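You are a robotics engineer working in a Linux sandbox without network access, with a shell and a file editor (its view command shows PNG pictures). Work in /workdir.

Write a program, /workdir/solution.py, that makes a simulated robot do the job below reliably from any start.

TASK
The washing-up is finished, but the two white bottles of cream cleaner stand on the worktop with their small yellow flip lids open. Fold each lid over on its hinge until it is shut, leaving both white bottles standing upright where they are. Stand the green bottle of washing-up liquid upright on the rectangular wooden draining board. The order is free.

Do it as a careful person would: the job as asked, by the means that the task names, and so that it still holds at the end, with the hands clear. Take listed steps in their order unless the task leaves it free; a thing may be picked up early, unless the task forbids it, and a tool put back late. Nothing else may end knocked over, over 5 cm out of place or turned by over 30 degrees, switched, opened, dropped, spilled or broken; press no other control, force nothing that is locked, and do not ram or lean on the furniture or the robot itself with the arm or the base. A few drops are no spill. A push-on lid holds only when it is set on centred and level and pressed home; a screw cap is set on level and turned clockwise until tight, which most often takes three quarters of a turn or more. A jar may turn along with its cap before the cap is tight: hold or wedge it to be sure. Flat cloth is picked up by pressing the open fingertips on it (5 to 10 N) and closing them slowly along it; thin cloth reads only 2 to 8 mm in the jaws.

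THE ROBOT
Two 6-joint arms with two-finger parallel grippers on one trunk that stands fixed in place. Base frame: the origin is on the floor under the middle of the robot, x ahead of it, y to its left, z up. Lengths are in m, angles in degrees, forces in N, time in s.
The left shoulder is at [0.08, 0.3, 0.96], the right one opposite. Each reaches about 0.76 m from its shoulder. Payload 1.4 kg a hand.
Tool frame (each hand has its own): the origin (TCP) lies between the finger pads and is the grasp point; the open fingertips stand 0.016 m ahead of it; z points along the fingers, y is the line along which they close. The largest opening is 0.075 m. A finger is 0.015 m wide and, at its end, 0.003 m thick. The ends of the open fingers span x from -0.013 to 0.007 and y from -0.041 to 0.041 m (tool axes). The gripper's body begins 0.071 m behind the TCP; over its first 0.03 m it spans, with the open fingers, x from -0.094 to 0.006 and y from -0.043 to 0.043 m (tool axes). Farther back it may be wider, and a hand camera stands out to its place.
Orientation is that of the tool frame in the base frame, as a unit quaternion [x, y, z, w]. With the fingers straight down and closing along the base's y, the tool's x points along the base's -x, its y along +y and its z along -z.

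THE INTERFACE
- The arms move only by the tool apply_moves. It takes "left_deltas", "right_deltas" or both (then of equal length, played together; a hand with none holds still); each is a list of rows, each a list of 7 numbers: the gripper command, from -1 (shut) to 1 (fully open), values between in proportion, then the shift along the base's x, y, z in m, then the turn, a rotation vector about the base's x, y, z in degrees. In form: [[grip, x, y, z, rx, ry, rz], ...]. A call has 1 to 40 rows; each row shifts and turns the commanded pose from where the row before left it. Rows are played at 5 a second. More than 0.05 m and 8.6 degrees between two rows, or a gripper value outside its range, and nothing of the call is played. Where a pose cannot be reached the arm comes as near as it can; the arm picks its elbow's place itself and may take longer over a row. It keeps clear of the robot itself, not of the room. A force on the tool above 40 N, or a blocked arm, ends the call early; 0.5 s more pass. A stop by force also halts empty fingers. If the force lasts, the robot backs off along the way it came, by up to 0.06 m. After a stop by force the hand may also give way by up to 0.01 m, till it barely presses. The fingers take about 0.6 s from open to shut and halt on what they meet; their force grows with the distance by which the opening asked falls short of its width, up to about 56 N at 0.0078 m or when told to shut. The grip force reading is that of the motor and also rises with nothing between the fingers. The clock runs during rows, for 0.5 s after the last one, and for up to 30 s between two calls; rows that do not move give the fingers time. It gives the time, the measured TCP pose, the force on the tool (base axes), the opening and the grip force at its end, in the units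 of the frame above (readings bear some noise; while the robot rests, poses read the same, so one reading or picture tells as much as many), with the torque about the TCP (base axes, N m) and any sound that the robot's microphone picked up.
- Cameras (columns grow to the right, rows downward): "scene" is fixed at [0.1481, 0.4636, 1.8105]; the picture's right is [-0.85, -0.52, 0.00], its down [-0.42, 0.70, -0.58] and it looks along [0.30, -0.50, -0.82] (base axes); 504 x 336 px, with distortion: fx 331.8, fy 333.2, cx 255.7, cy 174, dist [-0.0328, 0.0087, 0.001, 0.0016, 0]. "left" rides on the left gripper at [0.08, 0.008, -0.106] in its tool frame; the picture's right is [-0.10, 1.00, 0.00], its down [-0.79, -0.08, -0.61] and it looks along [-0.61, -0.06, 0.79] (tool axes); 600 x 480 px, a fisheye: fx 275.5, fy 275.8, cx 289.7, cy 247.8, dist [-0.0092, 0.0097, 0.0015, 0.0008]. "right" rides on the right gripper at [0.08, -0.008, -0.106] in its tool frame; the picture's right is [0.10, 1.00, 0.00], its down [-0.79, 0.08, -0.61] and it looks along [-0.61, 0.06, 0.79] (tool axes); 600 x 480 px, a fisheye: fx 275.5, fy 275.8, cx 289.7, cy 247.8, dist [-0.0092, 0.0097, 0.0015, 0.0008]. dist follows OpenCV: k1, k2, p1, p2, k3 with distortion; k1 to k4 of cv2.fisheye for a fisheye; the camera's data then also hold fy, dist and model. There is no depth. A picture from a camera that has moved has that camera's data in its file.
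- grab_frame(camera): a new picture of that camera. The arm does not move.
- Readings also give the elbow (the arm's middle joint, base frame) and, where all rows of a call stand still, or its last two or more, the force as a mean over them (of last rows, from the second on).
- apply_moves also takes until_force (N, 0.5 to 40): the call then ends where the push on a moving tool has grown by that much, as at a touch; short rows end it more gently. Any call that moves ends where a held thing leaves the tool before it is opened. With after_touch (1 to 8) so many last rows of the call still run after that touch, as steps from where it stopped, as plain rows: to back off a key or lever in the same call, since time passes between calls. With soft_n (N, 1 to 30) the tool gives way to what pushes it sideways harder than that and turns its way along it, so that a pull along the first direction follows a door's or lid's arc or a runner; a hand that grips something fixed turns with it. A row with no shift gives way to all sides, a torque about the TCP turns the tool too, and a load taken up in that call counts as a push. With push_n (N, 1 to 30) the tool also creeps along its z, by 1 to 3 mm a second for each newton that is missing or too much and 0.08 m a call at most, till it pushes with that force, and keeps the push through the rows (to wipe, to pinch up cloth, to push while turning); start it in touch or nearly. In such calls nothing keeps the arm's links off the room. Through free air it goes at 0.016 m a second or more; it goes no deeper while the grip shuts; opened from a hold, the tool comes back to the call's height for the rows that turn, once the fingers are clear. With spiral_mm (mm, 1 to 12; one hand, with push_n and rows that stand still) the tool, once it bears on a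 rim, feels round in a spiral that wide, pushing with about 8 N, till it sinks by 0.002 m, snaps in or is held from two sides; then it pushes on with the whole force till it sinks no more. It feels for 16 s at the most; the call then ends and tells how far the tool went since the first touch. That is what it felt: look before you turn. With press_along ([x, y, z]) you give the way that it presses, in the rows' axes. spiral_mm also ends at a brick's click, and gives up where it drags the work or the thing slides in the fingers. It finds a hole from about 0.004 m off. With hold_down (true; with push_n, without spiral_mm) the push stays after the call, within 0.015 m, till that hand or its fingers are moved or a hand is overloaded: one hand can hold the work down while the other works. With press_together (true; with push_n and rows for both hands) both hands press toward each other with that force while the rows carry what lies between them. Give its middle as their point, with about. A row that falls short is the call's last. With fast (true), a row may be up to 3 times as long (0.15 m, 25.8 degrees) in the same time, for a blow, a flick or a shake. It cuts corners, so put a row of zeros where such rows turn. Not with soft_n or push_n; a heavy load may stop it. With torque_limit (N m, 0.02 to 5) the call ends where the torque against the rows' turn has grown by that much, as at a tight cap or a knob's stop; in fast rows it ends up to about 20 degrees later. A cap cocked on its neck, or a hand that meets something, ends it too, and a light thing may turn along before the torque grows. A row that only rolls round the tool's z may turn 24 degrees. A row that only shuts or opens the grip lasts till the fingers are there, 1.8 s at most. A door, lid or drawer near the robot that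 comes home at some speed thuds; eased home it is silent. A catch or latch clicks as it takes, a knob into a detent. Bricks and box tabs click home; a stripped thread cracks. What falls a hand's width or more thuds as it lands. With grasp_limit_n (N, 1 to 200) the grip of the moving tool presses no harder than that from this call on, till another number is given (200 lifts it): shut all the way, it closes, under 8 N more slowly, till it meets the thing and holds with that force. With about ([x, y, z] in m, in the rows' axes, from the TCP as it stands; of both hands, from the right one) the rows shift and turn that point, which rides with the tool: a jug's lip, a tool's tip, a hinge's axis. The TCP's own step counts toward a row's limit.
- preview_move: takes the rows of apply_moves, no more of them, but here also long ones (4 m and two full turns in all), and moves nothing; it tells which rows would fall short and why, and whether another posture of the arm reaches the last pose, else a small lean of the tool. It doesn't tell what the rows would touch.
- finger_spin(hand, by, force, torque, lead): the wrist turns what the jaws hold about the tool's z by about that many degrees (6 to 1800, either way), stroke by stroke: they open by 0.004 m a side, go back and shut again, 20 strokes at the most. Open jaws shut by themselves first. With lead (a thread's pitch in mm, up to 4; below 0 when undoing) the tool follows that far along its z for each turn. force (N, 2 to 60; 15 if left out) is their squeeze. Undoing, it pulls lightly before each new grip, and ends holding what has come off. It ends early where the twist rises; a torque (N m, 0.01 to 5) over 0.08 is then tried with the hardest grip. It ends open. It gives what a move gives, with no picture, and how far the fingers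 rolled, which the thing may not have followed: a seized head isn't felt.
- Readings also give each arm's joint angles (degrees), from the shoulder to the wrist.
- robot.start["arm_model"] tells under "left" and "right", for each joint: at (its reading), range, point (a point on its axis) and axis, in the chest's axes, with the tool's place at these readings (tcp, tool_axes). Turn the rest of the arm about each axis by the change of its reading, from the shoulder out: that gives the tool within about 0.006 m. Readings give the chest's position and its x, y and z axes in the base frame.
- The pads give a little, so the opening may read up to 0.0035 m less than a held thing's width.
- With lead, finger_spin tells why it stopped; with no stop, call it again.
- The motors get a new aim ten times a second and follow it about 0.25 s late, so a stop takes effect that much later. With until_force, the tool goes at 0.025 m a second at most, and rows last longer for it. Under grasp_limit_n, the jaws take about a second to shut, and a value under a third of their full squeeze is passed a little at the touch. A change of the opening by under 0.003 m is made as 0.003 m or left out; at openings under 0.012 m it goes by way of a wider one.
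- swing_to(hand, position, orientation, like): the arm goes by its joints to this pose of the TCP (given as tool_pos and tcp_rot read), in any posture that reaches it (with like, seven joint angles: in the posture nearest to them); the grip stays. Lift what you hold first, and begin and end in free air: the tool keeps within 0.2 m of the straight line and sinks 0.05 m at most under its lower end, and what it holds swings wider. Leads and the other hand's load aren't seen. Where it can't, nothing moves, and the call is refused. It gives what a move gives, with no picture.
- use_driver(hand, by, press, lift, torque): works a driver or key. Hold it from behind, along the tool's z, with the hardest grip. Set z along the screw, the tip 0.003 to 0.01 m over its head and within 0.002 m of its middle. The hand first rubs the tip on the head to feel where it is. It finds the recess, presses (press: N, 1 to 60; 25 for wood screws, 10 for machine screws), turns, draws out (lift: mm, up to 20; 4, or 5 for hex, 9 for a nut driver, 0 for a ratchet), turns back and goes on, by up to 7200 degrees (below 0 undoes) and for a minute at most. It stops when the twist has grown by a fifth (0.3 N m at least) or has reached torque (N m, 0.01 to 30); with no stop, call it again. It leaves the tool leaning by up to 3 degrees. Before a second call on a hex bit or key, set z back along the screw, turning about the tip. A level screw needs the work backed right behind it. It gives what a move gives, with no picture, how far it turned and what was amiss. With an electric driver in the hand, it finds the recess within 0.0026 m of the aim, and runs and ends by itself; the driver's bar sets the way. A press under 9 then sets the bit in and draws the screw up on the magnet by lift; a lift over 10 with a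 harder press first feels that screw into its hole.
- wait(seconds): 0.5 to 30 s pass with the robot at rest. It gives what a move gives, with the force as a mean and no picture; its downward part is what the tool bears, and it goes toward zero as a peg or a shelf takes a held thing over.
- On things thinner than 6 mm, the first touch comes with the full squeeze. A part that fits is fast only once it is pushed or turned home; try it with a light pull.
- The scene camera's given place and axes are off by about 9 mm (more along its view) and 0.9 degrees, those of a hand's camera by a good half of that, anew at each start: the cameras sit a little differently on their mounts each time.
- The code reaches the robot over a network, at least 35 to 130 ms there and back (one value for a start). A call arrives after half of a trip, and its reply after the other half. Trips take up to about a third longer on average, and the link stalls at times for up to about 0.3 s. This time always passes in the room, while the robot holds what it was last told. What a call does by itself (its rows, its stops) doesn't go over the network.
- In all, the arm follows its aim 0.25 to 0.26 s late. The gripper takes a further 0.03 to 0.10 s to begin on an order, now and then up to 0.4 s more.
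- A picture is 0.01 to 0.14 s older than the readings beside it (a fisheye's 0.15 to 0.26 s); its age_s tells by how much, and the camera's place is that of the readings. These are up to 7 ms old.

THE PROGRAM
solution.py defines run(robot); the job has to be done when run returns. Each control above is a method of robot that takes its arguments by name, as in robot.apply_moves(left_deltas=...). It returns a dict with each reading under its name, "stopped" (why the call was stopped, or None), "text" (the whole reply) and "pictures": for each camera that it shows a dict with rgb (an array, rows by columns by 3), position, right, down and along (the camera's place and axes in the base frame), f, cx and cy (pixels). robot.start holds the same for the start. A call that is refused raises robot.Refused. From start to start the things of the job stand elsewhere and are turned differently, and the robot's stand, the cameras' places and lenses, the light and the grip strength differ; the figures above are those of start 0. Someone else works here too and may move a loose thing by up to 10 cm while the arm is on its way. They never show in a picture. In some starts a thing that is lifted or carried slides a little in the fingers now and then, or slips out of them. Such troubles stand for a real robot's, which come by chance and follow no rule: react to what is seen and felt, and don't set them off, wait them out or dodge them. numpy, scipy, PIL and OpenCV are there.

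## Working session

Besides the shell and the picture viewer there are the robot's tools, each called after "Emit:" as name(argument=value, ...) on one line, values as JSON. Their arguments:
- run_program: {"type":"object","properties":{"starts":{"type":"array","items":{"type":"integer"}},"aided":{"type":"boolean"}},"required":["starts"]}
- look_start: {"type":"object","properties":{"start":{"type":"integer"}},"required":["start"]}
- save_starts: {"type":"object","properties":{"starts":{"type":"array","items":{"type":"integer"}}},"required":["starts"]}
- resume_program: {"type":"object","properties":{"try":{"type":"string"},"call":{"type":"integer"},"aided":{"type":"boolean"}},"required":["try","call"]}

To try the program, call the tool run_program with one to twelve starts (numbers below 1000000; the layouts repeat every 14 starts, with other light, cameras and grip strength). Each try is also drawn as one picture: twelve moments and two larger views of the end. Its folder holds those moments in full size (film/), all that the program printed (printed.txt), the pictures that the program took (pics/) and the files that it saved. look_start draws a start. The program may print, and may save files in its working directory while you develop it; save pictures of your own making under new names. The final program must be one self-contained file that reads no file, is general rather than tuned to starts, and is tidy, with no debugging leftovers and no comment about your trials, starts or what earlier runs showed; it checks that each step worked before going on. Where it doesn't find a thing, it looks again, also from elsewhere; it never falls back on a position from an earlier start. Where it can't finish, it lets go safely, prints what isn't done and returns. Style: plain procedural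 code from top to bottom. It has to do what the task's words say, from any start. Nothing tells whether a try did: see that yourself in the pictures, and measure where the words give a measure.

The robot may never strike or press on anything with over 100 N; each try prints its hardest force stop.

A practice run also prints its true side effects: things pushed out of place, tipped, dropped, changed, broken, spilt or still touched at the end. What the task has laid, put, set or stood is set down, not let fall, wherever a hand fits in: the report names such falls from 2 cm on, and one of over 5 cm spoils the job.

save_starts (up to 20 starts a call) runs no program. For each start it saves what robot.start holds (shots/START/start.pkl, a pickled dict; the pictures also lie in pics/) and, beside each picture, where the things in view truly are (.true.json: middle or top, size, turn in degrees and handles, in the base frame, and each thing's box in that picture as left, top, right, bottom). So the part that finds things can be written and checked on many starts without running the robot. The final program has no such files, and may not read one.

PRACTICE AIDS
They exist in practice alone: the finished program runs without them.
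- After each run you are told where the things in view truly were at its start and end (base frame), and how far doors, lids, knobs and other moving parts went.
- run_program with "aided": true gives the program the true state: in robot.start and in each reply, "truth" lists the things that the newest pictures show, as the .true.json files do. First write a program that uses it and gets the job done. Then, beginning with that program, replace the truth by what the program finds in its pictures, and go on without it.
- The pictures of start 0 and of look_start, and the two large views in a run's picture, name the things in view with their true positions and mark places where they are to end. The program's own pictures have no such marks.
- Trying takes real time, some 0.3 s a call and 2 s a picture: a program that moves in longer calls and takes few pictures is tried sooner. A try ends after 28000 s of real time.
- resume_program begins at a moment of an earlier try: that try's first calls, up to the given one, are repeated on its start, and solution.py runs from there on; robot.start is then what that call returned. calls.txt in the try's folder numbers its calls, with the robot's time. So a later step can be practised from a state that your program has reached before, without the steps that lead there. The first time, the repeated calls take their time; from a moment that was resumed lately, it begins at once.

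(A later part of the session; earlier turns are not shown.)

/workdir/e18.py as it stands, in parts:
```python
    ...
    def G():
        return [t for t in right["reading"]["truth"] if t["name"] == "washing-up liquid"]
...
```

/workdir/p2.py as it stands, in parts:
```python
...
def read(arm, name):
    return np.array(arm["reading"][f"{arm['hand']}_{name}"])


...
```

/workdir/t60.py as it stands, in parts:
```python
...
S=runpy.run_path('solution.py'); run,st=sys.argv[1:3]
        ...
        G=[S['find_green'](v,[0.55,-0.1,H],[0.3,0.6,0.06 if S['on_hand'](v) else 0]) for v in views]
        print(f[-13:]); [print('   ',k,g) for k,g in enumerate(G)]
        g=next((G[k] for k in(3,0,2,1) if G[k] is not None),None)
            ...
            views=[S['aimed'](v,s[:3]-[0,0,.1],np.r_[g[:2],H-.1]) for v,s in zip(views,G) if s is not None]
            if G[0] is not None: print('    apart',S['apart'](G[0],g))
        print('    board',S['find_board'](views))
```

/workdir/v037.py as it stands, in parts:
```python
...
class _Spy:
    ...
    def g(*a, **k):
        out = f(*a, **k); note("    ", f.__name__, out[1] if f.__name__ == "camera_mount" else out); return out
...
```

```bash
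cd /workdir && python3 - <<'E'
s=open('t60.py').read()
s=s.replace("print(f[-13:]); [print('   ',k,g) for k,g in enumerate(G)]","print(f[-13:-4],end=' ')")
s=s.replace("if G[0] is not None: print('    apart',S['apart'](G[0],g))","pass")
s=s.replace("print('    board',S['find_board'](views))","b=S['find_board'](views); print('green',g[:2],'rel',(g[:2]-b[0][:2]),b[1][:2],'whites',[w[:2] for w in S['find_whites'](views)])")
open('t62.py','w').write(s)
E
OMP_NUM_THREADS=1 python3 t62.py 056 3007 51 | sed 's/array//g'; echo "truth: green .719 -.033 rel -.031 -.124; whites (.55 .351) (.53 .151)"
```

```text
  mount right [ 0.07  -0.009 -0.095] 0.95
  mount left [ 0.073  0.009 -0.104] 0.77
  mount left [ 0.074  0.009 -0.104] 0.78
  mount left [ 0.074  0.009 -0.104] 0.95
010_scene green [ 0.51  -0.143] rel [-0.259 -0.231] [ 0. -1.] whites [([0.578, 0.352]), ([0.55 , 0.152])]
034_scene green [ 0.706 -0.053] rel [-0.036 -0.126] [ 0. -1.] whites [([0.566, 0.336]), ([0.534, 0.132])]
041_scene green [ 0.728 -0.052] rel [-0.034 -0.127] [ 0. -1.] whites [([0.578, 0.344]), ([0.542, 0.136])]
050_scene green [ 0.73  -0.044] rel [-0.036 -0.127] [ 0. -1.] whites [([0.578, 0.348]), ([0.554, 0.148])]
062_scene green [ 0.73  -0.047] rel [-0.033 -0.128] [ 0. -1.] whites [([0.578, 0.344]), ([0.55, 0.14])]
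071_scene green [ 0.728 -0.052] rel [-0.034 -0.127] [ 0. -1.] whites [([0.578, 0.344]), ([0.546, 0.136])]
080_scene green [ 0.731 -0.043] rel [-0.035 -0.128] [ 0. -1.] whites [([0.574, 0.348]), ([0.55 , 0.148])]
092_scene green [ 0.729 -0.048] rel [-0.034 -0.126] [ 0. -1.] whites [([0.582, 0.344]), ([0.55, 0.14])]
101_scene green [ 0.727 -0.053] rel [-0.034 -0.127] [ 0. -1.] whites [([0.582, 0.344]), ([0.55, 0.14])]
110_scene green [ 0.728 -0.044] rel [-0.036 -0.127] [ 0. -1.] whites [([0.578, 0.348]), ([0.554, 0.148])]
122_scene green [ 0.729 -0.047] rel [-0.033 -0.126] [ 0. -1.] whites [([0.578, 0.344]), ([0.546, 0.14 ])]
131_scene green [ 0.727 -0.051] rel [-0.035 -0.126] [ 0. -1.] whites [([0.574, 0.344]), ([0.55, 0.14])]
truth: green .719 -.033 rel -.031 -.124; whites (.55 .351) (.53 .151)
```

Emit:
run_program(starts=[3007])

```text
start 3007: the program ran to its end; ended at 145 s after 92 calls; force stops 0; side effects: none; picture: runs/058_start3007/film.png
truly, at the start (base frame, m): cream cleaner flip lid middle [0.517, 0.351, 1.122], turned to 120.0 degrees (shut 0.0, open 150.0); second cream cleaner flip lid middle [0.497, 0.151, 1.122], turned to 120.0 degrees (shut 0.0, open 150.0); washing-up liquid middle [0.497, -0.141, 1.012], turned 98.0 degrees; draining board middle [0.75, 0.091, 0.91], turned -90.0 degrees; cream cleaner middle [0.55, 0.351, 1.003], turned 90.0 degrees; cream cleaner middle [0.53, 0.151, 1.003], turned 90.0 degrees; magnetic card middle [0.457, -0.498, 1.13], turned -180.0 degrees; end top drawer middle [0.61, -0.177, 0.735], slid to 0.0 (shut 0.0, open 0.4); magnetic card middle [0.541, -0.498, 1.135], turned 180.0 degrees; sink cupboard right door middle [0.423, 0.298, 0.481], turned to 0.0 degrees (shut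 0.0, open 100.0); wooden spatula middle [0.702, 0.198, 1.056], turned 164.0 degrees
truly, at the end (base frame, m): cream cleaner flip lid middle [0.55, 0.351, 1.11], turned to -0.0 degrees (shut 0.0, open 150.0); second cream cleaner flip lid middle [0.53, 0.151, 1.11], turned to -0.0 degrees (shut 0.0, open 150.0); washing-up liquid middle [0.72, -0.032, 1.033], turned 100.0 degrees; draining board middle [0.75, 0.091, 0.91], turned -90.0 degrees; magnetic card middle [0.457, -0.498, 1.13], turned -180.0 degrees; cream cleaner middle [0.55, 0.351, 1.003], turned 90.0 degrees; cream cleaner middle [0.53, 0.151, 1.003], turned 90.0 degrees; magnetic note pad middle [0.476, -0.498, 1.291], turned -180.0 degrees; magnetic card middle [0.541, -0.498, 1.135], turned 180.0 degrees; magnetic card middle [0.445, -0.498, 1.425], turned -180.0 degrees; magnetic landscape picture middle [0.618, -0.498, 1.274], turned -180.0 degrees
truly, parts that move: cream cleaner flip lid turns from 0 (shut) to 150 (open) degrees: 120 at the start, -0 to 120 on the way, -0 at the end; second cream cleaner flip lid turns from 0 (shut) to 150 (open) degrees: 120 at the start, -0 to 120 on the way, -0 at the end; end top drawer slides from 0 (shut) to 400 (open) mm: 0 at the start, 0 to 0 on the way, 0 at the end; sink cupboard right door turns from 0 (shut) to 100 (open) degrees: 0 at the start, 0 to 0 on the way, 0 at the end; worktop light switch turns from -10 (shut) to 10 (open) degrees: 10 at the start, 10 to 10 on the way, 10 at the end
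```

```bash
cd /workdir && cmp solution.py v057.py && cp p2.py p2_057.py
```

```text
(no output)
```

Emit:
run_program(starts=[4000,4001,4002,4003,4004,4005,4006,4007,4008,4009,4010,4011])

```text
start 4000: the program ran to its end; ended at 124 s after 78 calls; force stops 0; side effects: none; picture: runs/059_start4000/film.png
truly, at the start (base frame, m): cream cleaner flip lid middle [0.517, 0.149, 1.122], turned to 120.0 degrees (shut 0.0, open 150.0); second cream cleaner flip lid middle [0.497, -0.051, 1.122], turned to 120.0 degrees (shut 0.0, open 150.0); washing-up liquid middle [0.412, -0.22, 1.012], turned 46.0 degrees; draining board middle [0.75, -0.111, 0.91], turned -90.0 degrees; magnetic card middle [0.457, -0.398, 1.13], turned -180.0 degrees; magnetic card middle [0.541, -0.398, 1.135], turned 180.0 degrees; magnetic card middle [0.702, -0.398, 1.121], turned 180.0 degrees; cream cleaner middle [0.53, -0.051, 1.003], turned 90.0 degrees; magnetic note pad middle [0.476, -0.398, 1.291], turned -180.0 degrees; magnetic landscape picture middle [0.618, -0.398, 1.274], turned -180.0 degrees; cream cleaner middle [0.55, 0.149, 1.003], turned 90.0 degrees; wooden spatula middle [0.702, -0.004, 1.056], turned 164.0 degrees; pastry brush middle [0.751, -0.044, 1.05], turned -67.0 degrees; enamel jug middle [0.706, -0.031, 1.02], turned -148.0 degrees; end top drawer middle [0.61, -0.077, 0.735], slid to 0.0 (shut 0.0, open 0.4); magnetic card middle [0.831, -0.398, 1.222], turned -180.0 degrees
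truly, at the end (base frame, m): cream cleaner flip lid middle [0.55, 0.149, 1.11], turned to -0.0 degrees (shut 0.0, open 150.0); second cream cleaner flip lid middle [0.53, -0.051, 1.11], turned to -0.0 degrees (shut 0.0, open 150.0); washing-up liquid middle [0.737, -0.212, 1.033], turned 41.0 degrees; draining board middle [0.75, -0.111, 0.91], turned -90.0 degrees; magnetic card middle [0.457, -0.398, 1.13], turned -180.0 degrees; magnetic note pad middle [0.476, -0.398, 1.291], turned -180.0 degrees; magnetic card middle [0.541, -0.398, 1.135], turned 180.0 degrees; cream cleaner middle [0.55, 0.149, 1.003], turned 90.0 degrees; magnetic card middle [0.445, -0.398, 1.425], turned -180.0 degrees; cream cleaner middle [0.53, -0.051, 1.003], turned 90.0 degrees; magnetic landscape picture middle [0.618, -0.398, 1.274], turned -180.0 degrees; magnetic card middle [0.458, -0.398, 1.506], turned -180.0 degrees
truly, parts that move: cream cleaner flip lid turns from 0 (shut) to 150 (open) degrees: 120 at the start, -0 to 120 on the way, -0 at the end; second cream cleaner flip lid turns from 0 (shut) to 150 (open) degrees: 120 at the start, -0 to 120 on the way, -0 at the end; end top drawer slides from 0 (shut) to 400 (open) mm: 0 at the start, 0 to 0 on the way, 0 at the end

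start 4001: the program ran to its end; ended at 136 s after 85 calls; force stops 0; side effects: none; picture: runs/059_start4001/film.png
truly, at the start (base frame, m): cream cleaner flip lid middle [0.517, 0.351, 1.122], turned to 120.0 degrees (shut 0.0, open 150.0); second cream cleaner flip lid middle [0.497, 0.151, 1.122], turned to 120.0 degrees (shut 0.0, open 150.0); washing-up liquid middle [0.497, -0.141, 1.012], turned 98.0 degrees; draining board middle [0.75, 0.091, 0.91], turned -90.0 degrees; cream cleaner middle [0.55, 0.351, 1.003], turned 90.0 degrees; cream cleaner middle [0.53, 0.151, 1.003], turned 90.0 degrees; magnetic card middle [0.457, -0.498, 1.13], turned -180.0 degrees; end top drawer middle [0.61, -0.177, 0.735], slid to 0.0 (shut 0.0, open 0.4); magnetic card middle [0.541, -0.498, 1.135], turned 180.0 degrees; sink cupboard right door middle [0.423, 0.298, 0.481], turned to 0.0 degrees (shut 0.0, open 100.0); wooden spatula middle [0.702, 0.198, 1.056], turned 164.0 degrees
truly, at the end (base frame, m): cream cleaner flip lid middle [0.55, 0.351, 1.11], turned to -0.0 degrees (shut 0.0, open 150.0); second cream cleaner flip lid middle [0.53, 0.151, 1.11], turned to -0.0 degrees (shut 0.0, open 150.0); washing-up liquid middle [0.723, -0.039, 1.033], turned 99.0 degrees; draining board middle [0.75, 0.091, 0.91], turned -90.0 degrees; magnetic card middle [0.457, -0.498, 1.13], turned -180.0 degrees; cream cleaner middle [0.55, 0.351, 1.003], turned 90.0 degrees; cream cleaner middle [0.53, 0.151, 1.003], turned 90.0 degrees; magnetic note pad middle [0.476, -0.498, 1.291], turned -180.0 degrees; magnetic card middle [0.541, -0.498, 1.135], turned 180.0 degrees; magnetic card middle [0.445, -0.498, 1.425], turned -180.0 degrees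; magnetic landscape picture middle [0.618, -0.498, 1.274], turned -180.0 degrees
truly, parts that move: cream cleaner flip lid turns from 0 (shut) to 150 (open) degrees: 120 at the start, -0 to 120 on the way, -0 at the end; second cream cleaner flip lid turns from 0 (shut) to 150 (open) degrees: 120 at the start, -0 to 120 on the way, -0 at the end; end top drawer slides from 0 (shut) to 400 (open) mm: 0 at the start, 0 to 0 on the way, 0 at the end; sink cupboard right door turns from 0 (shut) to 100 (open) degrees: 0 at the start, 0 to 0 on the way, 0 at the end; worktop light switch turns from -10 (shut) to 10 (open) degrees: 10 at the start, 10 to 10 on the way, 10 at the end

start 4002: the program ran to its end; ended at 126 s after 72 calls; force stops 0; side effects: none; picture: runs/059_start4002/film.png
truly, at the start (base frame, m): cream cleaner flip lid middle [0.517, 0.023, 1.122], turned to 120.0 degrees (shut 0.0, open 150.0); second cream cleaner flip lid middle [0.497, -0.177, 1.122], turned to 120.0 degrees (shut 0.0, open 150.0); washing-up liquid middle [0.437, -0.333, 1.012], turned 117.0 degrees; draining board middle [0.75, -0.237, 0.91], turned -90.0 degrees; cream cleaner middle [0.53, -0.177, 1.003], turned 90.0 degrees; end top drawer middle [0.61, -0.177, 0.735], slid to 0.0 (shut 0.0, open 0.4); cream cleaner middle [0.55, 0.023, 1.003], turned 90.0 degrees; sink cupboard right door middle [0.423, 0.298, 0.481], turned to 0.0 degrees (shut 0.0, open 100.0); wooden spatula middle [0.702, -0.13, 1.056], turned 164.0 degrees
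truly, at the end (base frame, m): cream cleaner flip lid middle [0.55, 0.023, 1.11], turned to -0.0 degrees (shut 0.0, open 150.0); second cream cleaner flip lid middle [0.53, -0.177, 1.11], turned to -0.0 degrees (shut 0.0, open 150.0); washing-up liquid middle [0.722, -0.353, 1.033], turned 117.0 degrees; draining board middle [0.75, -0.237, 0.91], turned -90.0 degrees; magnetic card middle [0.457, -0.498, 1.13], turned -180.0 degrees; cream cleaner middle [0.53, -0.177, 1.003], turned 90.0 degrees; magnetic note pad middle [0.476, -0.498, 1.291], turned -180.0 degrees; magnetic card middle [0.541, -0.498, 1.135], turned 180.0 degrees; magnetic card middle [0.445, -0.498, 1.425], turned -180.0 degrees; cream cleaner middle [0.55, 0.023, 1.003], turned 90.0 degrees; magnetic landscape picture middle [0.618, -0.498, 1.274], turned -180.0 degrees
truly, parts that move: cream cleaner flip lid turns from 0 (shut) to 150 (open) degrees: 120 at the start, -0 to 120 on the way, -0 at the end; second cream cleaner flip lid turns from 0 (shut) to 150 (open) degrees: 120 at the start, 0 to 120 on the way, -0 at the end; end top drawer slides from 0 (shut) to 400 (open) mm: 0 at the start, 0 to 0 on the way, 0 at the end; sink cupboard right door turns from 0 (shut) to 100 (open) degrees: 0 at the start, 0 to 0 on the way, 0 at the end; worktop light switch turns from -10 (shut) to 10 (open) degrees: 10 at the start, 10 to 10 on the way, 10 at the end

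start 4003: the program ran to its end; ended at 125 s after 74 calls; force stops 0; side effects: none; picture: runs/059_start4003/film.png
truly, at the start (base frame, m): cream cleaner flip lid middle [0.517, 0.087, 1.122], turned to 120.0 degrees (shut 0.0, open 150.0); second cream cleaner flip lid middle [0.497, -0.113, 1.122], turned to 120.0 degrees (shut 0.0, open 150.0); washing-up liquid middle [0.404, -0.269, 1.012], turned -59.0 degrees; draining board middle [0.75, -0.173, 0.91], turned -90.0 degrees; magnetic card middle [0.457, -0.498, 1.13], turned -180.0 degrees; cream cleaner middle [0.55, 0.087, 1.003], turned 90.0 degrees; cream cleaner middle [0.53, -0.113, 1.003], turned 90.0 degrees; magnetic card middle [0.541, -0.498, 1.135], turned 180.0 degrees; end top drawer middle [0.61, -0.177, 0.735], slid to 0.0 (shut 0.0, open 0.4); sink cupboard right door middle [0.423, 0.298, 0.481], turned to 0.0 degrees (shut 0.0, open 100.0)
truly, at the end (base frame, m): cream cleaner flip lid middle [0.55, 0.087, 1.11], turned to -0.0 degrees (shut 0.0, open 150.0); second cream cleaner flip lid middle [0.53, -0.113, 1.11], turned to -0.0 degrees (shut 0.0, open 150.0); washing-up liquid middle [0.719, -0.252, 1.032], turned -60.0 degrees; draining board middle [0.75, -0.173, 0.91], turned -90.0 degrees; magnetic card middle [0.457, -0.498, 1.13], turned -180.0 degrees; magnetic note pad middle [0.476, -0.498, 1.291], turned -180.0 degrees; cream cleaner middle [0.53, -0.113, 1.003], turned 90.0 degrees; magnetic card middle [0.541, -0.498, 1.135], turned 180.0 degrees; cream cleaner middle [0.55, 0.087, 1.003], turned 90.0 degrees; magnetic card middle [0.445, -0.498, 1.425], turned -180.0 degrees; magnetic landscape picture middle [0.618, -0.498, 1.274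], turned -180.0 degrees
truly, parts that move: cream cleaner flip lid turns from 0 (shut) to 150 (open) degrees: 120 at the start, -0 to 120 on the way, -0 at the end; second cream cleaner flip lid turns from 0 (shut) to 150 (open) degrees: 120 at the start, -0 to 120 on the way, -0 at the end; end top drawer slides from 0 (shut) to 400 (open) mm: 0 at the start, 0 to 0 on the way, 0 at the end; sink cupboard right door turns from 0 (shut) to 100 (open) degrees: 0 at the start, 0 to 0 on the way, 0 at the end; microwave timer turns from 0 (shut) to 280 (open) degrees: 0 at the start, 0 to 0 on the way, 0 at the end; worktop light switch turns from -10 (shut) to 10 (open) degrees: 10 at the start, 10 to 10 on the way, 10 at the end

start 4004: the program ran to its end; ended at 119 s after 74 calls; force stops 0; side effects: none; picture: runs/059_start4004/film.png
truly, at the start (base frame, m): cream cleaner flip lid middle [0.517, 0.148, 1.122], turned to 120.0 degrees (shut 0.0, open 150.0); second cream cleaner flip lid middle [0.497, -0.052, 1.122], turned to 120.0 degrees (shut 0.0, open 150.0); washing-up liquid middle [0.523, -0.231, 1.012], turned 124.0 degrees; draining board middle [0.75, -0.112, 0.91], turned -90.0 degrees; cream cleaner middle [0.55, 0.148, 1.003], turned 90.0 degrees; end top drawer middle [0.61, -0.377, 0.735], slid to 0.0 (shut 0.0, open 0.4); cream cleaner middle [0.53, -0.052, 1.003], turned 90.0 degrees
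truly, at the end (base frame, m): cream cleaner flip lid middle [0.55, 0.148, 1.11], turned to -0.0 degrees (shut 0.0, open 150.0); second cream cleaner flip lid middle [0.53, -0.052, 1.11], turned to -0.0 degrees (shut 0.0, open 150.0); washing-up liquid middle [0.738, -0.205, 1.032], turned 123.0 degrees; draining board middle [0.75, -0.112, 0.91], turned -90.0 degrees; cream cleaner middle [0.55, 0.148, 1.003], turned 90.0 degrees; cream cleaner middle [0.53, -0.052, 1.003], turned 90.0 degrees
truly, parts that move: cream cleaner flip lid turns from 0 (shut) to 150 (open) degrees: 120 at the start, -0 to 120 on the way, -0 at the end; second cream cleaner flip lid turns from 0 (shut) to 150 (open) degrees: 120 at the start, -0 to 120 on the way, -0 at the end; end top drawer slides from 0 (shut) to 400 (open) mm: 0 at the start, 0 to 0 on the way, 0 at the end; worktop light switch turns from -10 (shut) to 10 (open) degrees: 10 at the start, 10 to 10 on the way, 10 at the end

start 4005: the program ran to its end; ended at 130 s after 79 calls; force stops 0; side effects: none; picture: runs/059_start4005/film.png
truly, at the start (base frame, m): cream cleaner flip lid middle [0.517, 0.17, 1.122], turned to 120.0 degrees (shut 0.0, open 150.0); second cream cleaner flip lid middle [0.497, -0.03, 1.122], turned to 120.0 degrees (shut 0.0, open 150.0); washing-up liquid middle [0.498, -0.241, 1.012], turned 124.0 degrees; draining board middle [0.75, -0.09, 0.91], turned -90.0 degrees; cream cleaner middle [0.55, 0.17, 1.003], turned 90.0 degrees; end top drawer middle [0.61, -0.277, 0.735], slid to 0.0 (shut 0.0, open 0.4); cream cleaner middle [0.53, -0.03, 1.003], turned 90.0 degrees; magnetic card middle [0.457, -0.598, 1.13], turned -180.0 degrees; sink cupboard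 right door middle [0.423, 0.198, 0.481], turned to 0.0 degrees (shut 0.0, open 100.0)
truly, at the end (base frame, m): cream cleaner flip lid middle [0.55, 0.17, 1.11], turned to -0.0 degrees (shut 0.0, open 150.0); second cream cleaner flip lid middle [0.53, -0.03, 1.11], turned to -0.0 degrees (shut 0.0, open 150.0); washing-up liquid middle [0.717, -0.177, 1.033], turned 127.0 degrees; draining board middle [0.75, -0.09, 0.91], turned -90.0 degrees; cream cleaner middle [0.55, 0.17, 1.003], turned 90.0 degrees; magnetic card middle [0.457, -0.598, 1.13], turned -180.0 degrees; cream cleaner middle [0.53, -0.03, 1.003], turned 90.0 degrees; magnetic note pad middle [0.476, -0.598, 1.291], turned -180.0 degrees; magnetic card middle [0.541, -0.598, 1.135], turned 180.0 degrees
truly, parts that move: cream cleaner flip lid turns from 0 (shut) to 150 (open) degrees: 120 at the start, -0 to 120 on the way, -0 at the end; second cream cleaner flip lid turns from 0 (shut) to 150 (open) degrees: 120 at the start, -0 to 120 on the way, -0 at the end; end top drawer slides from 0 (shut) to 400 (open) mm: 0 at the start, 0 to 0 on the way, 0 at the end; sink cupboard right door turns from 0 (shut) to 100 (open) degrees: 0 at the start, 0 to 0 on the way, 0 at the end

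start 4006: the program ran to its end; ended at 121 s after 72 calls; force stops 0; side effects: none; picture: runs/059_start4006/film.png
truly, at the start (base frame, m): cream cleaner flip lid middle [0.517, 0.047, 1.122], turned to 120.0 degrees (shut 0.0, open 150.0); second cream cleaner flip lid middle [0.497, -0.153, 1.122], turned to 120.0 degrees (shut 0.0, open 150.0); washing-up liquid middle [0.54, -0.318, 1.012], turned 2.0 degrees; draining board middle [0.75, -0.213, 0.91], turned -90.0 degrees; cream cleaner middle [0.53, -0.153, 1.003], turned 90.0 degrees; magnetic card middle [0.457, -0.498, 1.13], turned -180.0 degrees; end top drawer middle [0.61, -0.177, 0.735], slid to 0.0 (shut 0.0, open 0.4); cream cleaner middle [0.55, 0.047, 1.003], turned 90.0 degrees; magnetic card middle [0.541, -0.498, 1.135], turned 180.0 degrees; sink cupboard right door middle [0.423, 0.298, 0.481], turned to 0.0 degrees (shut 0.0, open 100.0)
truly, at the end (base frame, m): cream cleaner flip lid middle [0.55, 0.047, 1.11], turned to -0.0 degrees (shut 0.0, open 150.0); second cream cleaner flip lid middle [0.53, -0.153, 1.11], turned to -0.0 degrees (shut 0.0, open 150.0); washing-up liquid middle [0.746, -0.305, 1.033], turned 4.0 degrees; draining board middle [0.75, -0.213, 0.91], turned -90.0 degrees; magnetic card middle [0.457, -0.498, 1.13], turned -180.0 degrees; cream cleaner middle [0.53, -0.153, 1.003], turned 90.0 degrees; magnetic note pad middle [0.476, -0.498, 1.291], turned -180.0 degrees; magnetic card middle [0.541, -0.498, 1.135], turned 180.0 degrees; cream cleaner middle [0.55, 0.047, 1.003], turned 90.0 degrees; magnetic card middle [0.445, -0.498, 1.425], turned -180.0 degrees; magnetic landscape picture middle [0.618, -0.498, 1.274],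 turned -180.0 degrees
truly, parts that move: cream cleaner flip lid turns from 0 (shut) to 150 (open) degrees: 120 at the start, -0 to 120 on the way, -0 at the end; second cream cleaner flip lid turns from 0 (shut) to 150 (open) degrees: 120 at the start, -0 to 120 on the way, -0 at the end; end top drawer slides from 0 (shut) to 400 (open) mm: 0 at the start, 0 to 0 on the way, 0 at the end; sink cupboard right door turns from 0 (shut) to 100 (open) degrees: 0 at the start, 0 to 0 on the way, 0 at the end; worktop light switch turns from -10 (shut) to 10 (open) degrees: 10 at the start, 10 to 10 on the way, 10 at the end

start 4007: the program ran to its end; ended at 133 s after 85 calls; force stops 0; side effects: none; picture: runs/059_start4007/film.png
truly, at the start (base frame, m): cream cleaner flip lid middle [0.517, 0.264, 1.122], turned to 120.0 degrees (shut 0.0, open 150.0); second cream cleaner flip lid middle [0.497, 0.064, 1.122], turned to 120.0 degrees (shut 0.0, open 150.0); washing-up liquid middle [0.521, -0.265, 1.012], turned -9.0 degrees; draining board middle [0.75, 0.004, 0.91], turned -90.0 degrees; cream cleaner middle [0.55, 0.264, 1.003], turned 90.0 degrees; magnetic card middle [0.457, -0.398, 1.13], turned -180.0 degrees; cream cleaner middle [0.53, 0.064, 1.003], turned 90.0 degrees; magnetic card middle [0.541, -0.398, 1.135], turned 180.0 degrees; end top drawer middle [0.61, -0.077, 0.735], slid to 0.0 (shut 0.0, open 0.4); sink cupboard right door middle [0.423, 0.398, 0.481], turned to 0.0 degrees (shut 0.0, open 100.0)
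truly, at the end (base frame, m): cream cleaner flip lid middle [0.55, 0.264, 1.11], turned to -0.0 degrees (shut 0.0, open 150.0); second cream cleaner flip lid middle [0.53, 0.064, 1.11], turned to -0.0 degrees (shut 0.0, open 150.0); washing-up liquid middle [0.735, -0.118, 1.033], turned 2.0 degrees; draining board middle [0.75, 0.004, 0.91], turned -90.0 degrees; magnetic card middle [0.457, -0.398, 1.13], turned -180.0 degrees; magnetic note pad middle [0.476, -0.398, 1.291], turned -180.0 degrees; magnetic card middle [0.541, -0.398, 1.135], turned 180.0 degrees; cream cleaner middle [0.55, 0.264, 1.003], turned 90.0 degrees; magnetic card middle [0.445, -0.398, 1.425], turned -180.0 degrees; cream cleaner middle [0.53, 0.064, 1.003], turned 90.0 degrees; magnetic landscape picture middle [0.618, -0.398, 1.274], turned -180.0 degrees; magnetic card middle [0.458, -0.398, 1.506], turned -180.0 degrees; magnetic card middle [0.702, -0.398, 1.121], turned 180.0 degrees
truly, parts that move: cream cleaner flip lid turns from 0 (shut) to 150 (open) degrees: 120 at the start, -0 to 120 on the way, -0 at the end; second cream cleaner flip lid turns from 0 (shut) to 150 (open) degrees: 120 at the start, -0 to 120 on the way, -0 at the end; end top drawer slides from 0 (shut) to 400 (open) mm: 0 at the start, 0 to 0 on the way, 0 at the end; sink cupboard right door turns from 0 (shut) to 100 (open) degrees: 0 at the start, 0 to 0 on the way, 0 at the end; microwave timer turns from 0 (shut) to 280 (open) degrees: 0 at the start, 0 to 0 on the way, 0 at the end

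start 4008: the program ran to its end; ended at 121 s after 76 calls; force stops 0; side effects: none; picture: runs/059_start4008/film.png
truly, at the start (base frame, m): cream cleaner flip lid middle [0.517, 0.141, 1.122], turned to 120.0 degrees (shut 0.0, open 150.0); second cream cleaner flip lid middle [0.497, -0.059, 1.122], turned to 120.0 degrees (shut 0.0, open 150.0); washing-up liquid middle [0.514, -0.214, 1.012], turned -156.0 degrees; draining board middle [0.75, -0.119, 0.91], turned -90.0 degrees; magnetic card middle [0.457, -0.398, 1.13], turned -180.0 degrees; cream cleaner middle [0.55, 0.141, 1.003], turned 90.0 degrees; cream cleaner middle [0.53, -0.059, 1.003], turned 90.0 degrees; magnetic card middle [0.541, -0.398, 1.135], turned 180.0 degrees; end top drawer middle [0.61, -0.077, 0.735], slid to 0.0 (shut 0.0, open 0.4); sink cupboard right door middle [0.423, 0.398, 0.481], turned to 0.0 degrees (shut 0.0, open 100.0)
truly, at the end (base frame, m): cream cleaner flip lid middle [0.55, 0.141, 1.11], turned to -0.0 degrees (shut 0.0, open 150.0); second cream cleaner flip lid middle [0.53, -0.059, 1.11], turned to -0.0 degrees (shut 0.0, open 150.0); washing-up liquid middle [0.729, -0.202, 1.033], turned -158.0 degrees; draining board middle [0.75, -0.119, 0.91], turned -90.0 degrees; magnetic card middle [0.457, -0.398, 1.13], turned -180.0 degrees; magnetic note pad middle [0.476, -0.398, 1.291], turned -180.0 degrees; magnetic card middle [0.541, -0.398, 1.135], turned 180.0 degrees; cream cleaner middle [0.55, 0.141, 1.003], turned 90.0 degrees; magnetic card middle [0.445, -0.398, 1.425], turned -180.0 degrees; cream cleaner middle [0.53, -0.059, 1.003], turned 90.0 degrees; magnetic landscape picture middle [0.618, -0.398, 1.274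], turned -180.0 degrees; magnetic card middle [0.458, -0.398, 1.506], turned -180.0 degrees
truly, parts that move: cream cleaner flip lid turns from 0 (shut) to 150 (open) degrees: 120 at the start, -0 to 120 on the way, -0 at the end; second cream cleaner flip lid turns from 0 (shut) to 150 (open) degrees: 120 at the start, -0 to 120 on the way, -0 at the end; end top drawer slides from 0 (shut) to 400 (open) mm: 0 at the start, 0 to 0 on the way, 0 at the end; sink cupboard right door turns from 0 (shut) to 100 (open) degrees: 0 at the start, 0 to 0 on the way, 0 at the end; worktop light switch turns from -10 (shut) to 10 (open) degrees: 10 at the start, 10 to 10 on the way, 10 at the end; microwave timer turns from 0 (shut) to 280 (open) degrees: 0 at the start, 0 to 0 on the way, 0 at the end

start 4009: the program ran to its end; ended at 132 s after 79 calls; force stops 0; side effects: none; picture: runs/059_start4009/film.png
truly, at the start (base frame, m): cream cleaner flip lid middle [0.517, 0.141, 1.122], turned to 120.0 degrees (shut 0.0, open 150.0); second cream cleaner flip lid middle [0.497, -0.059, 1.122], turned to 120.0 degrees (shut 0.0, open 150.0); washing-up liquid middle [0.506, -0.163, 1.012], turned -82.0 degrees; draining board middle [0.75, -0.119, 0.91], turned -90.0 degrees; cream cleaner middle [0.55, 0.141, 1.003], turned 90.0 degrees; cream cleaner middle [0.53, -0.059, 1.003], turned 90.0 degrees; magnetic card middle [0.457, -0.498, 1.13], turned -180.0 degrees; end top drawer middle [0.61, -0.177, 0.735], slid to 0.0 (shut 0.0, open 0.4); magnetic card middle [0.541, -0.498, 1.135], turned 180.0 degrees; sink cupboard right door middle [0.423, 0.298, 0.481], turned to 0.0 degrees (shut 0.0, open 100.0)
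truly, at the end (base frame, m): cream cleaner flip lid middle [0.55, 0.141, 1.11], turned to -0.0 degrees (shut 0.0, open 150.0); second cream cleaner flip lid middle [0.53, -0.059, 1.11], turned to -0.0 degrees (shut 0.0, open 150.0); washing-up liquid middle [0.735, -0.225, 1.032], turned -94.0 degrees; draining board middle [0.75, -0.119, 0.91], turned -90.0 degrees; magnetic card middle [0.457, -0.498, 1.13], turned -180.0 degrees; magnetic note pad middle [0.476, -0.498, 1.291], turned -180.0 degrees; cream cleaner middle [0.55, 0.141, 1.003], turned 90.0 degrees; magnetic card middle [0.541, -0.498, 1.135], turned 180.0 degrees; cream cleaner middle [0.53, -0.059, 1.003], turned 90.0 degrees; magnetic card middle [0.445, -0.498, 1.425], turned -180.0 degrees; magnetic landscape picture middle [0.618, -0.498, 1.274], turned -180.0 degrees
truly, parts that move: cream cleaner flip lid turns from 0 (shut) to 150 (open) degrees: 120 at the start, -0 to 120 on the way, -0 at the end; second cream cleaner flip lid turns from 0 (shut) to 150 (open) degrees: 120 at the start, -0 to 120 on the way, -0 at the end; end top drawer slides from 0 (shut) to 400 (open) mm: 0 at the start, 0 to 0 on the way, 0 at the end; sink cupboard right door turns from 0 (shut) to 100 (open) degrees: 0 at the start, 0 to 0 on the way, 0 at the end; worktop light switch turns from -10 (shut) to 10 (open) degrees: 10 at the start, 10 to 10 on the way, 10 at the end; microwave timer turns from 0 (shut) to 280 (open) degrees: 0 at the start, 0 to 0 on the way, 0 at the end

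start 4010: the simulator could not run this start; take another

start 4011: the program ran to its end; ended at 120 s after 73 calls; force stops 0; side effects: none; picture: runs/059_start4011/film.png
truly, at the start (base frame, m): cream cleaner flip lid middle [0.517, 0.21, 1.122], turned to 120.0 degrees (shut 0.0, open 150.0); second cream cleaner flip lid middle [0.497, 0.01, 1.122], turned to 120.0 degrees (shut 0.0, open 150.0); washing-up liquid middle [0.459, -0.127, 1.012], turned -64.0 degrees; draining board middle [0.75, -0.05, 0.91], turned -90.0 degrees; cream cleaner middle [0.55, 0.21, 1.003], turned 90.0 degrees; end top drawer middle [0.61, -0.277, 0.735], slid to 0.0 (shut 0.0, open 0.4); cream cleaner middle [0.53, 0.01, 1.003], turned 90.0 degrees; magnetic card middle [0.457, -0.598, 1.13], turned -180.0 degrees; sink cupboard right door middle [0.423, 0.198, 0.481], turned to 0.0 degrees (shut 0.0, open 100.0)
truly, at the end (base frame, m): cream cleaner flip lid middle [0.55, 0.21, 1.11], turned to -0.0 degrees (shut 0.0, open 150.0); second cream cleaner flip lid middle [0.53, 0.01, 1.11], turned to -0.0 degrees (shut 0.0, open 150.0); washing-up liquid middle [0.719, -0.146, 1.033], turned -74.0 degrees; draining board middle [0.75, -0.05, 0.91], turned -90.0 degrees; cream cleaner middle [0.55, 0.21, 1.003], turned 90.0 degrees; magnetic card middle [0.457, -0.598, 1.13], turned -180.0 degrees; magnetic note pad middle [0.476, -0.598, 1.291], turned -180.0 degrees; cream cleaner middle [0.53, 0.01, 1.003], turned 90.0 degrees; magnetic card middle [0.541, -0.598, 1.135], turned 180.0 degrees
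truly, parts that move: cream cleaner flip lid turns from 0 (shut) to 150 (open) degrees: 120 at the start, -0 to 120 on the way, -0 at the end; second cream cleaner flip lid turns from 0 (shut) to 150 (open) degrees: 120 at the start, -0 to 120 on the way, -0 at the end; end top drawer slides from 0 (shut) to 400 (open) mm: 0 at the start, 0 to 0 on the way, 0 at the end; sink cupboard right door turns from 0 (shut) to 100 (open) degrees: 0 at the start, 0 to 0 on the way, 0 at the end; microwave timer turns from 0 (shut) to 280 (open) degrees: 0 at the start, 0 to 0 on the way, 0 at the end; worktop light switch turns from -10 (shut) to 10 (open) degrees: 10 at the start, 10 to 10 on the way, 10 at the end
```

```bash
cd /workdir; cmp solution.py v057.py && cmp solution.py runs/059_start4011/solution.py && echo final file in place; for d in runs/058_start* runs/059_start*; do [ -f $d/calls.txt ] && echo "$d surveys=$(($(ls $d/pics | grep -c 'scene.png')-1)) printed=$(wc -c < $d/printed.txt)"; done; grep -nE "truth|open\(|pickle|[Tt]rial[s ]|debug|TODO" solution.py
```

```text
final file in place
runs/058_start3007 surveys=3 printed=0
runs/059_start4000 surveys=2 printed=0
runs/059_start4001 surveys=2 printed=0
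runs/059_start4002 surveys=2 printed=0
runs/059_start4003 surveys=2 printed=0
runs/059_start4004 surveys=2 printed=0
runs/059_start4005 surveys=2 printed=0
runs/059_start4006 surveys=2 printed=0
runs/059_start4007 surveys=3 printed=0
runs/059_start4008 surveys=2 printed=0
runs/059_start4009 surveys=2 printed=0
runs/059_start4011 surveys=2 printed=0
148:        trial = camera(error)
```

View /workdir/runs/059_start4001/film.png

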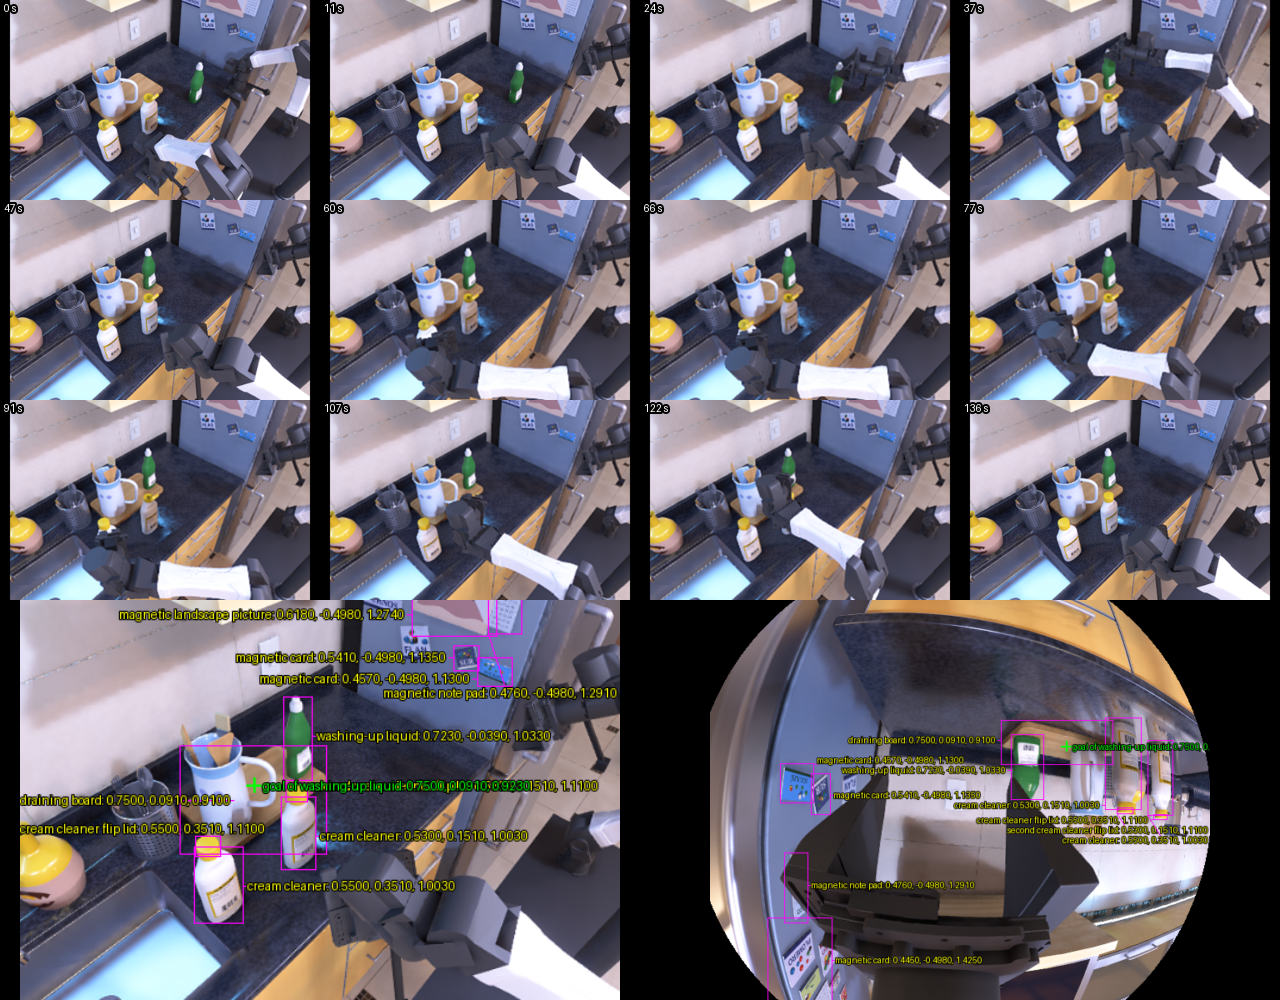

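```bash
cd /workdir && awk 'NR<=48{printf "%s:%s%s ", $1, $2, ($4=="grab_frame"?"P":"")}' runs/059_start4007/calls.txt; echo; ls runs/059_start4007/pics | grep png | sed 's/.png//' | head -22 | tr '\n' ' '; echo; for d in runs/050_start* runs/051_start* runs/052_start* runs/056_start*; do [ -f $d/calls.txt ] && n=$(($(ls $d/pics | grep -c 'scene.png')-1)) && [ $n -gt 2 ] && echo "$d surveys=$n"; done; cmp solution.py v057.py && echo in place
```

```text
1:1.8 2:3.4 3:4.7 4:6.5 5:8.1 6:9.9 7:10.8 8:10.9P 9:11.2P 10:11.3P 11:13.1 12:13.2P 13:18.1 14:18.2P 15:20.8 16:20.9P 17:23.3 18:24.2 19:24.3P 20:26.1 21:27.2 22:27.3P 23:32.3 24:39.3 25:41.7 26:43.3 27:46.9 28:48.9 29:49.8 30:49.9P 31:50.0P 32:50.1P 33:52.1 34:52.1P 35:55.6 36:55.7P 37:55.8P 38:57.5 39:57.6P 40:59.6 41:61.0 42:61.1P 43:65.0 44:67.0 45:67.0P 46:70.0 47:70.0P 48:76.4 
000_left 000_right 000_scene 009_right 010_scene 011_left 013_right 016_right 018_right 022_right 025_right 036_right 037_scene 038_left 040_right 043_right 044_scene 046_left 050_right 054_left 056_left 063_left 
runs/050_start1012 surveys=4
runs/050_start1018 surveys=3
runs/050_start1019 surveys=3
runs/051_start1025 surveys=3
runs/051_start1033 surveys=3
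runs/052_start2001 surveys=3
runs/056_start3007 surveys=12
runs/056_start3009 surveys=3
in place
```

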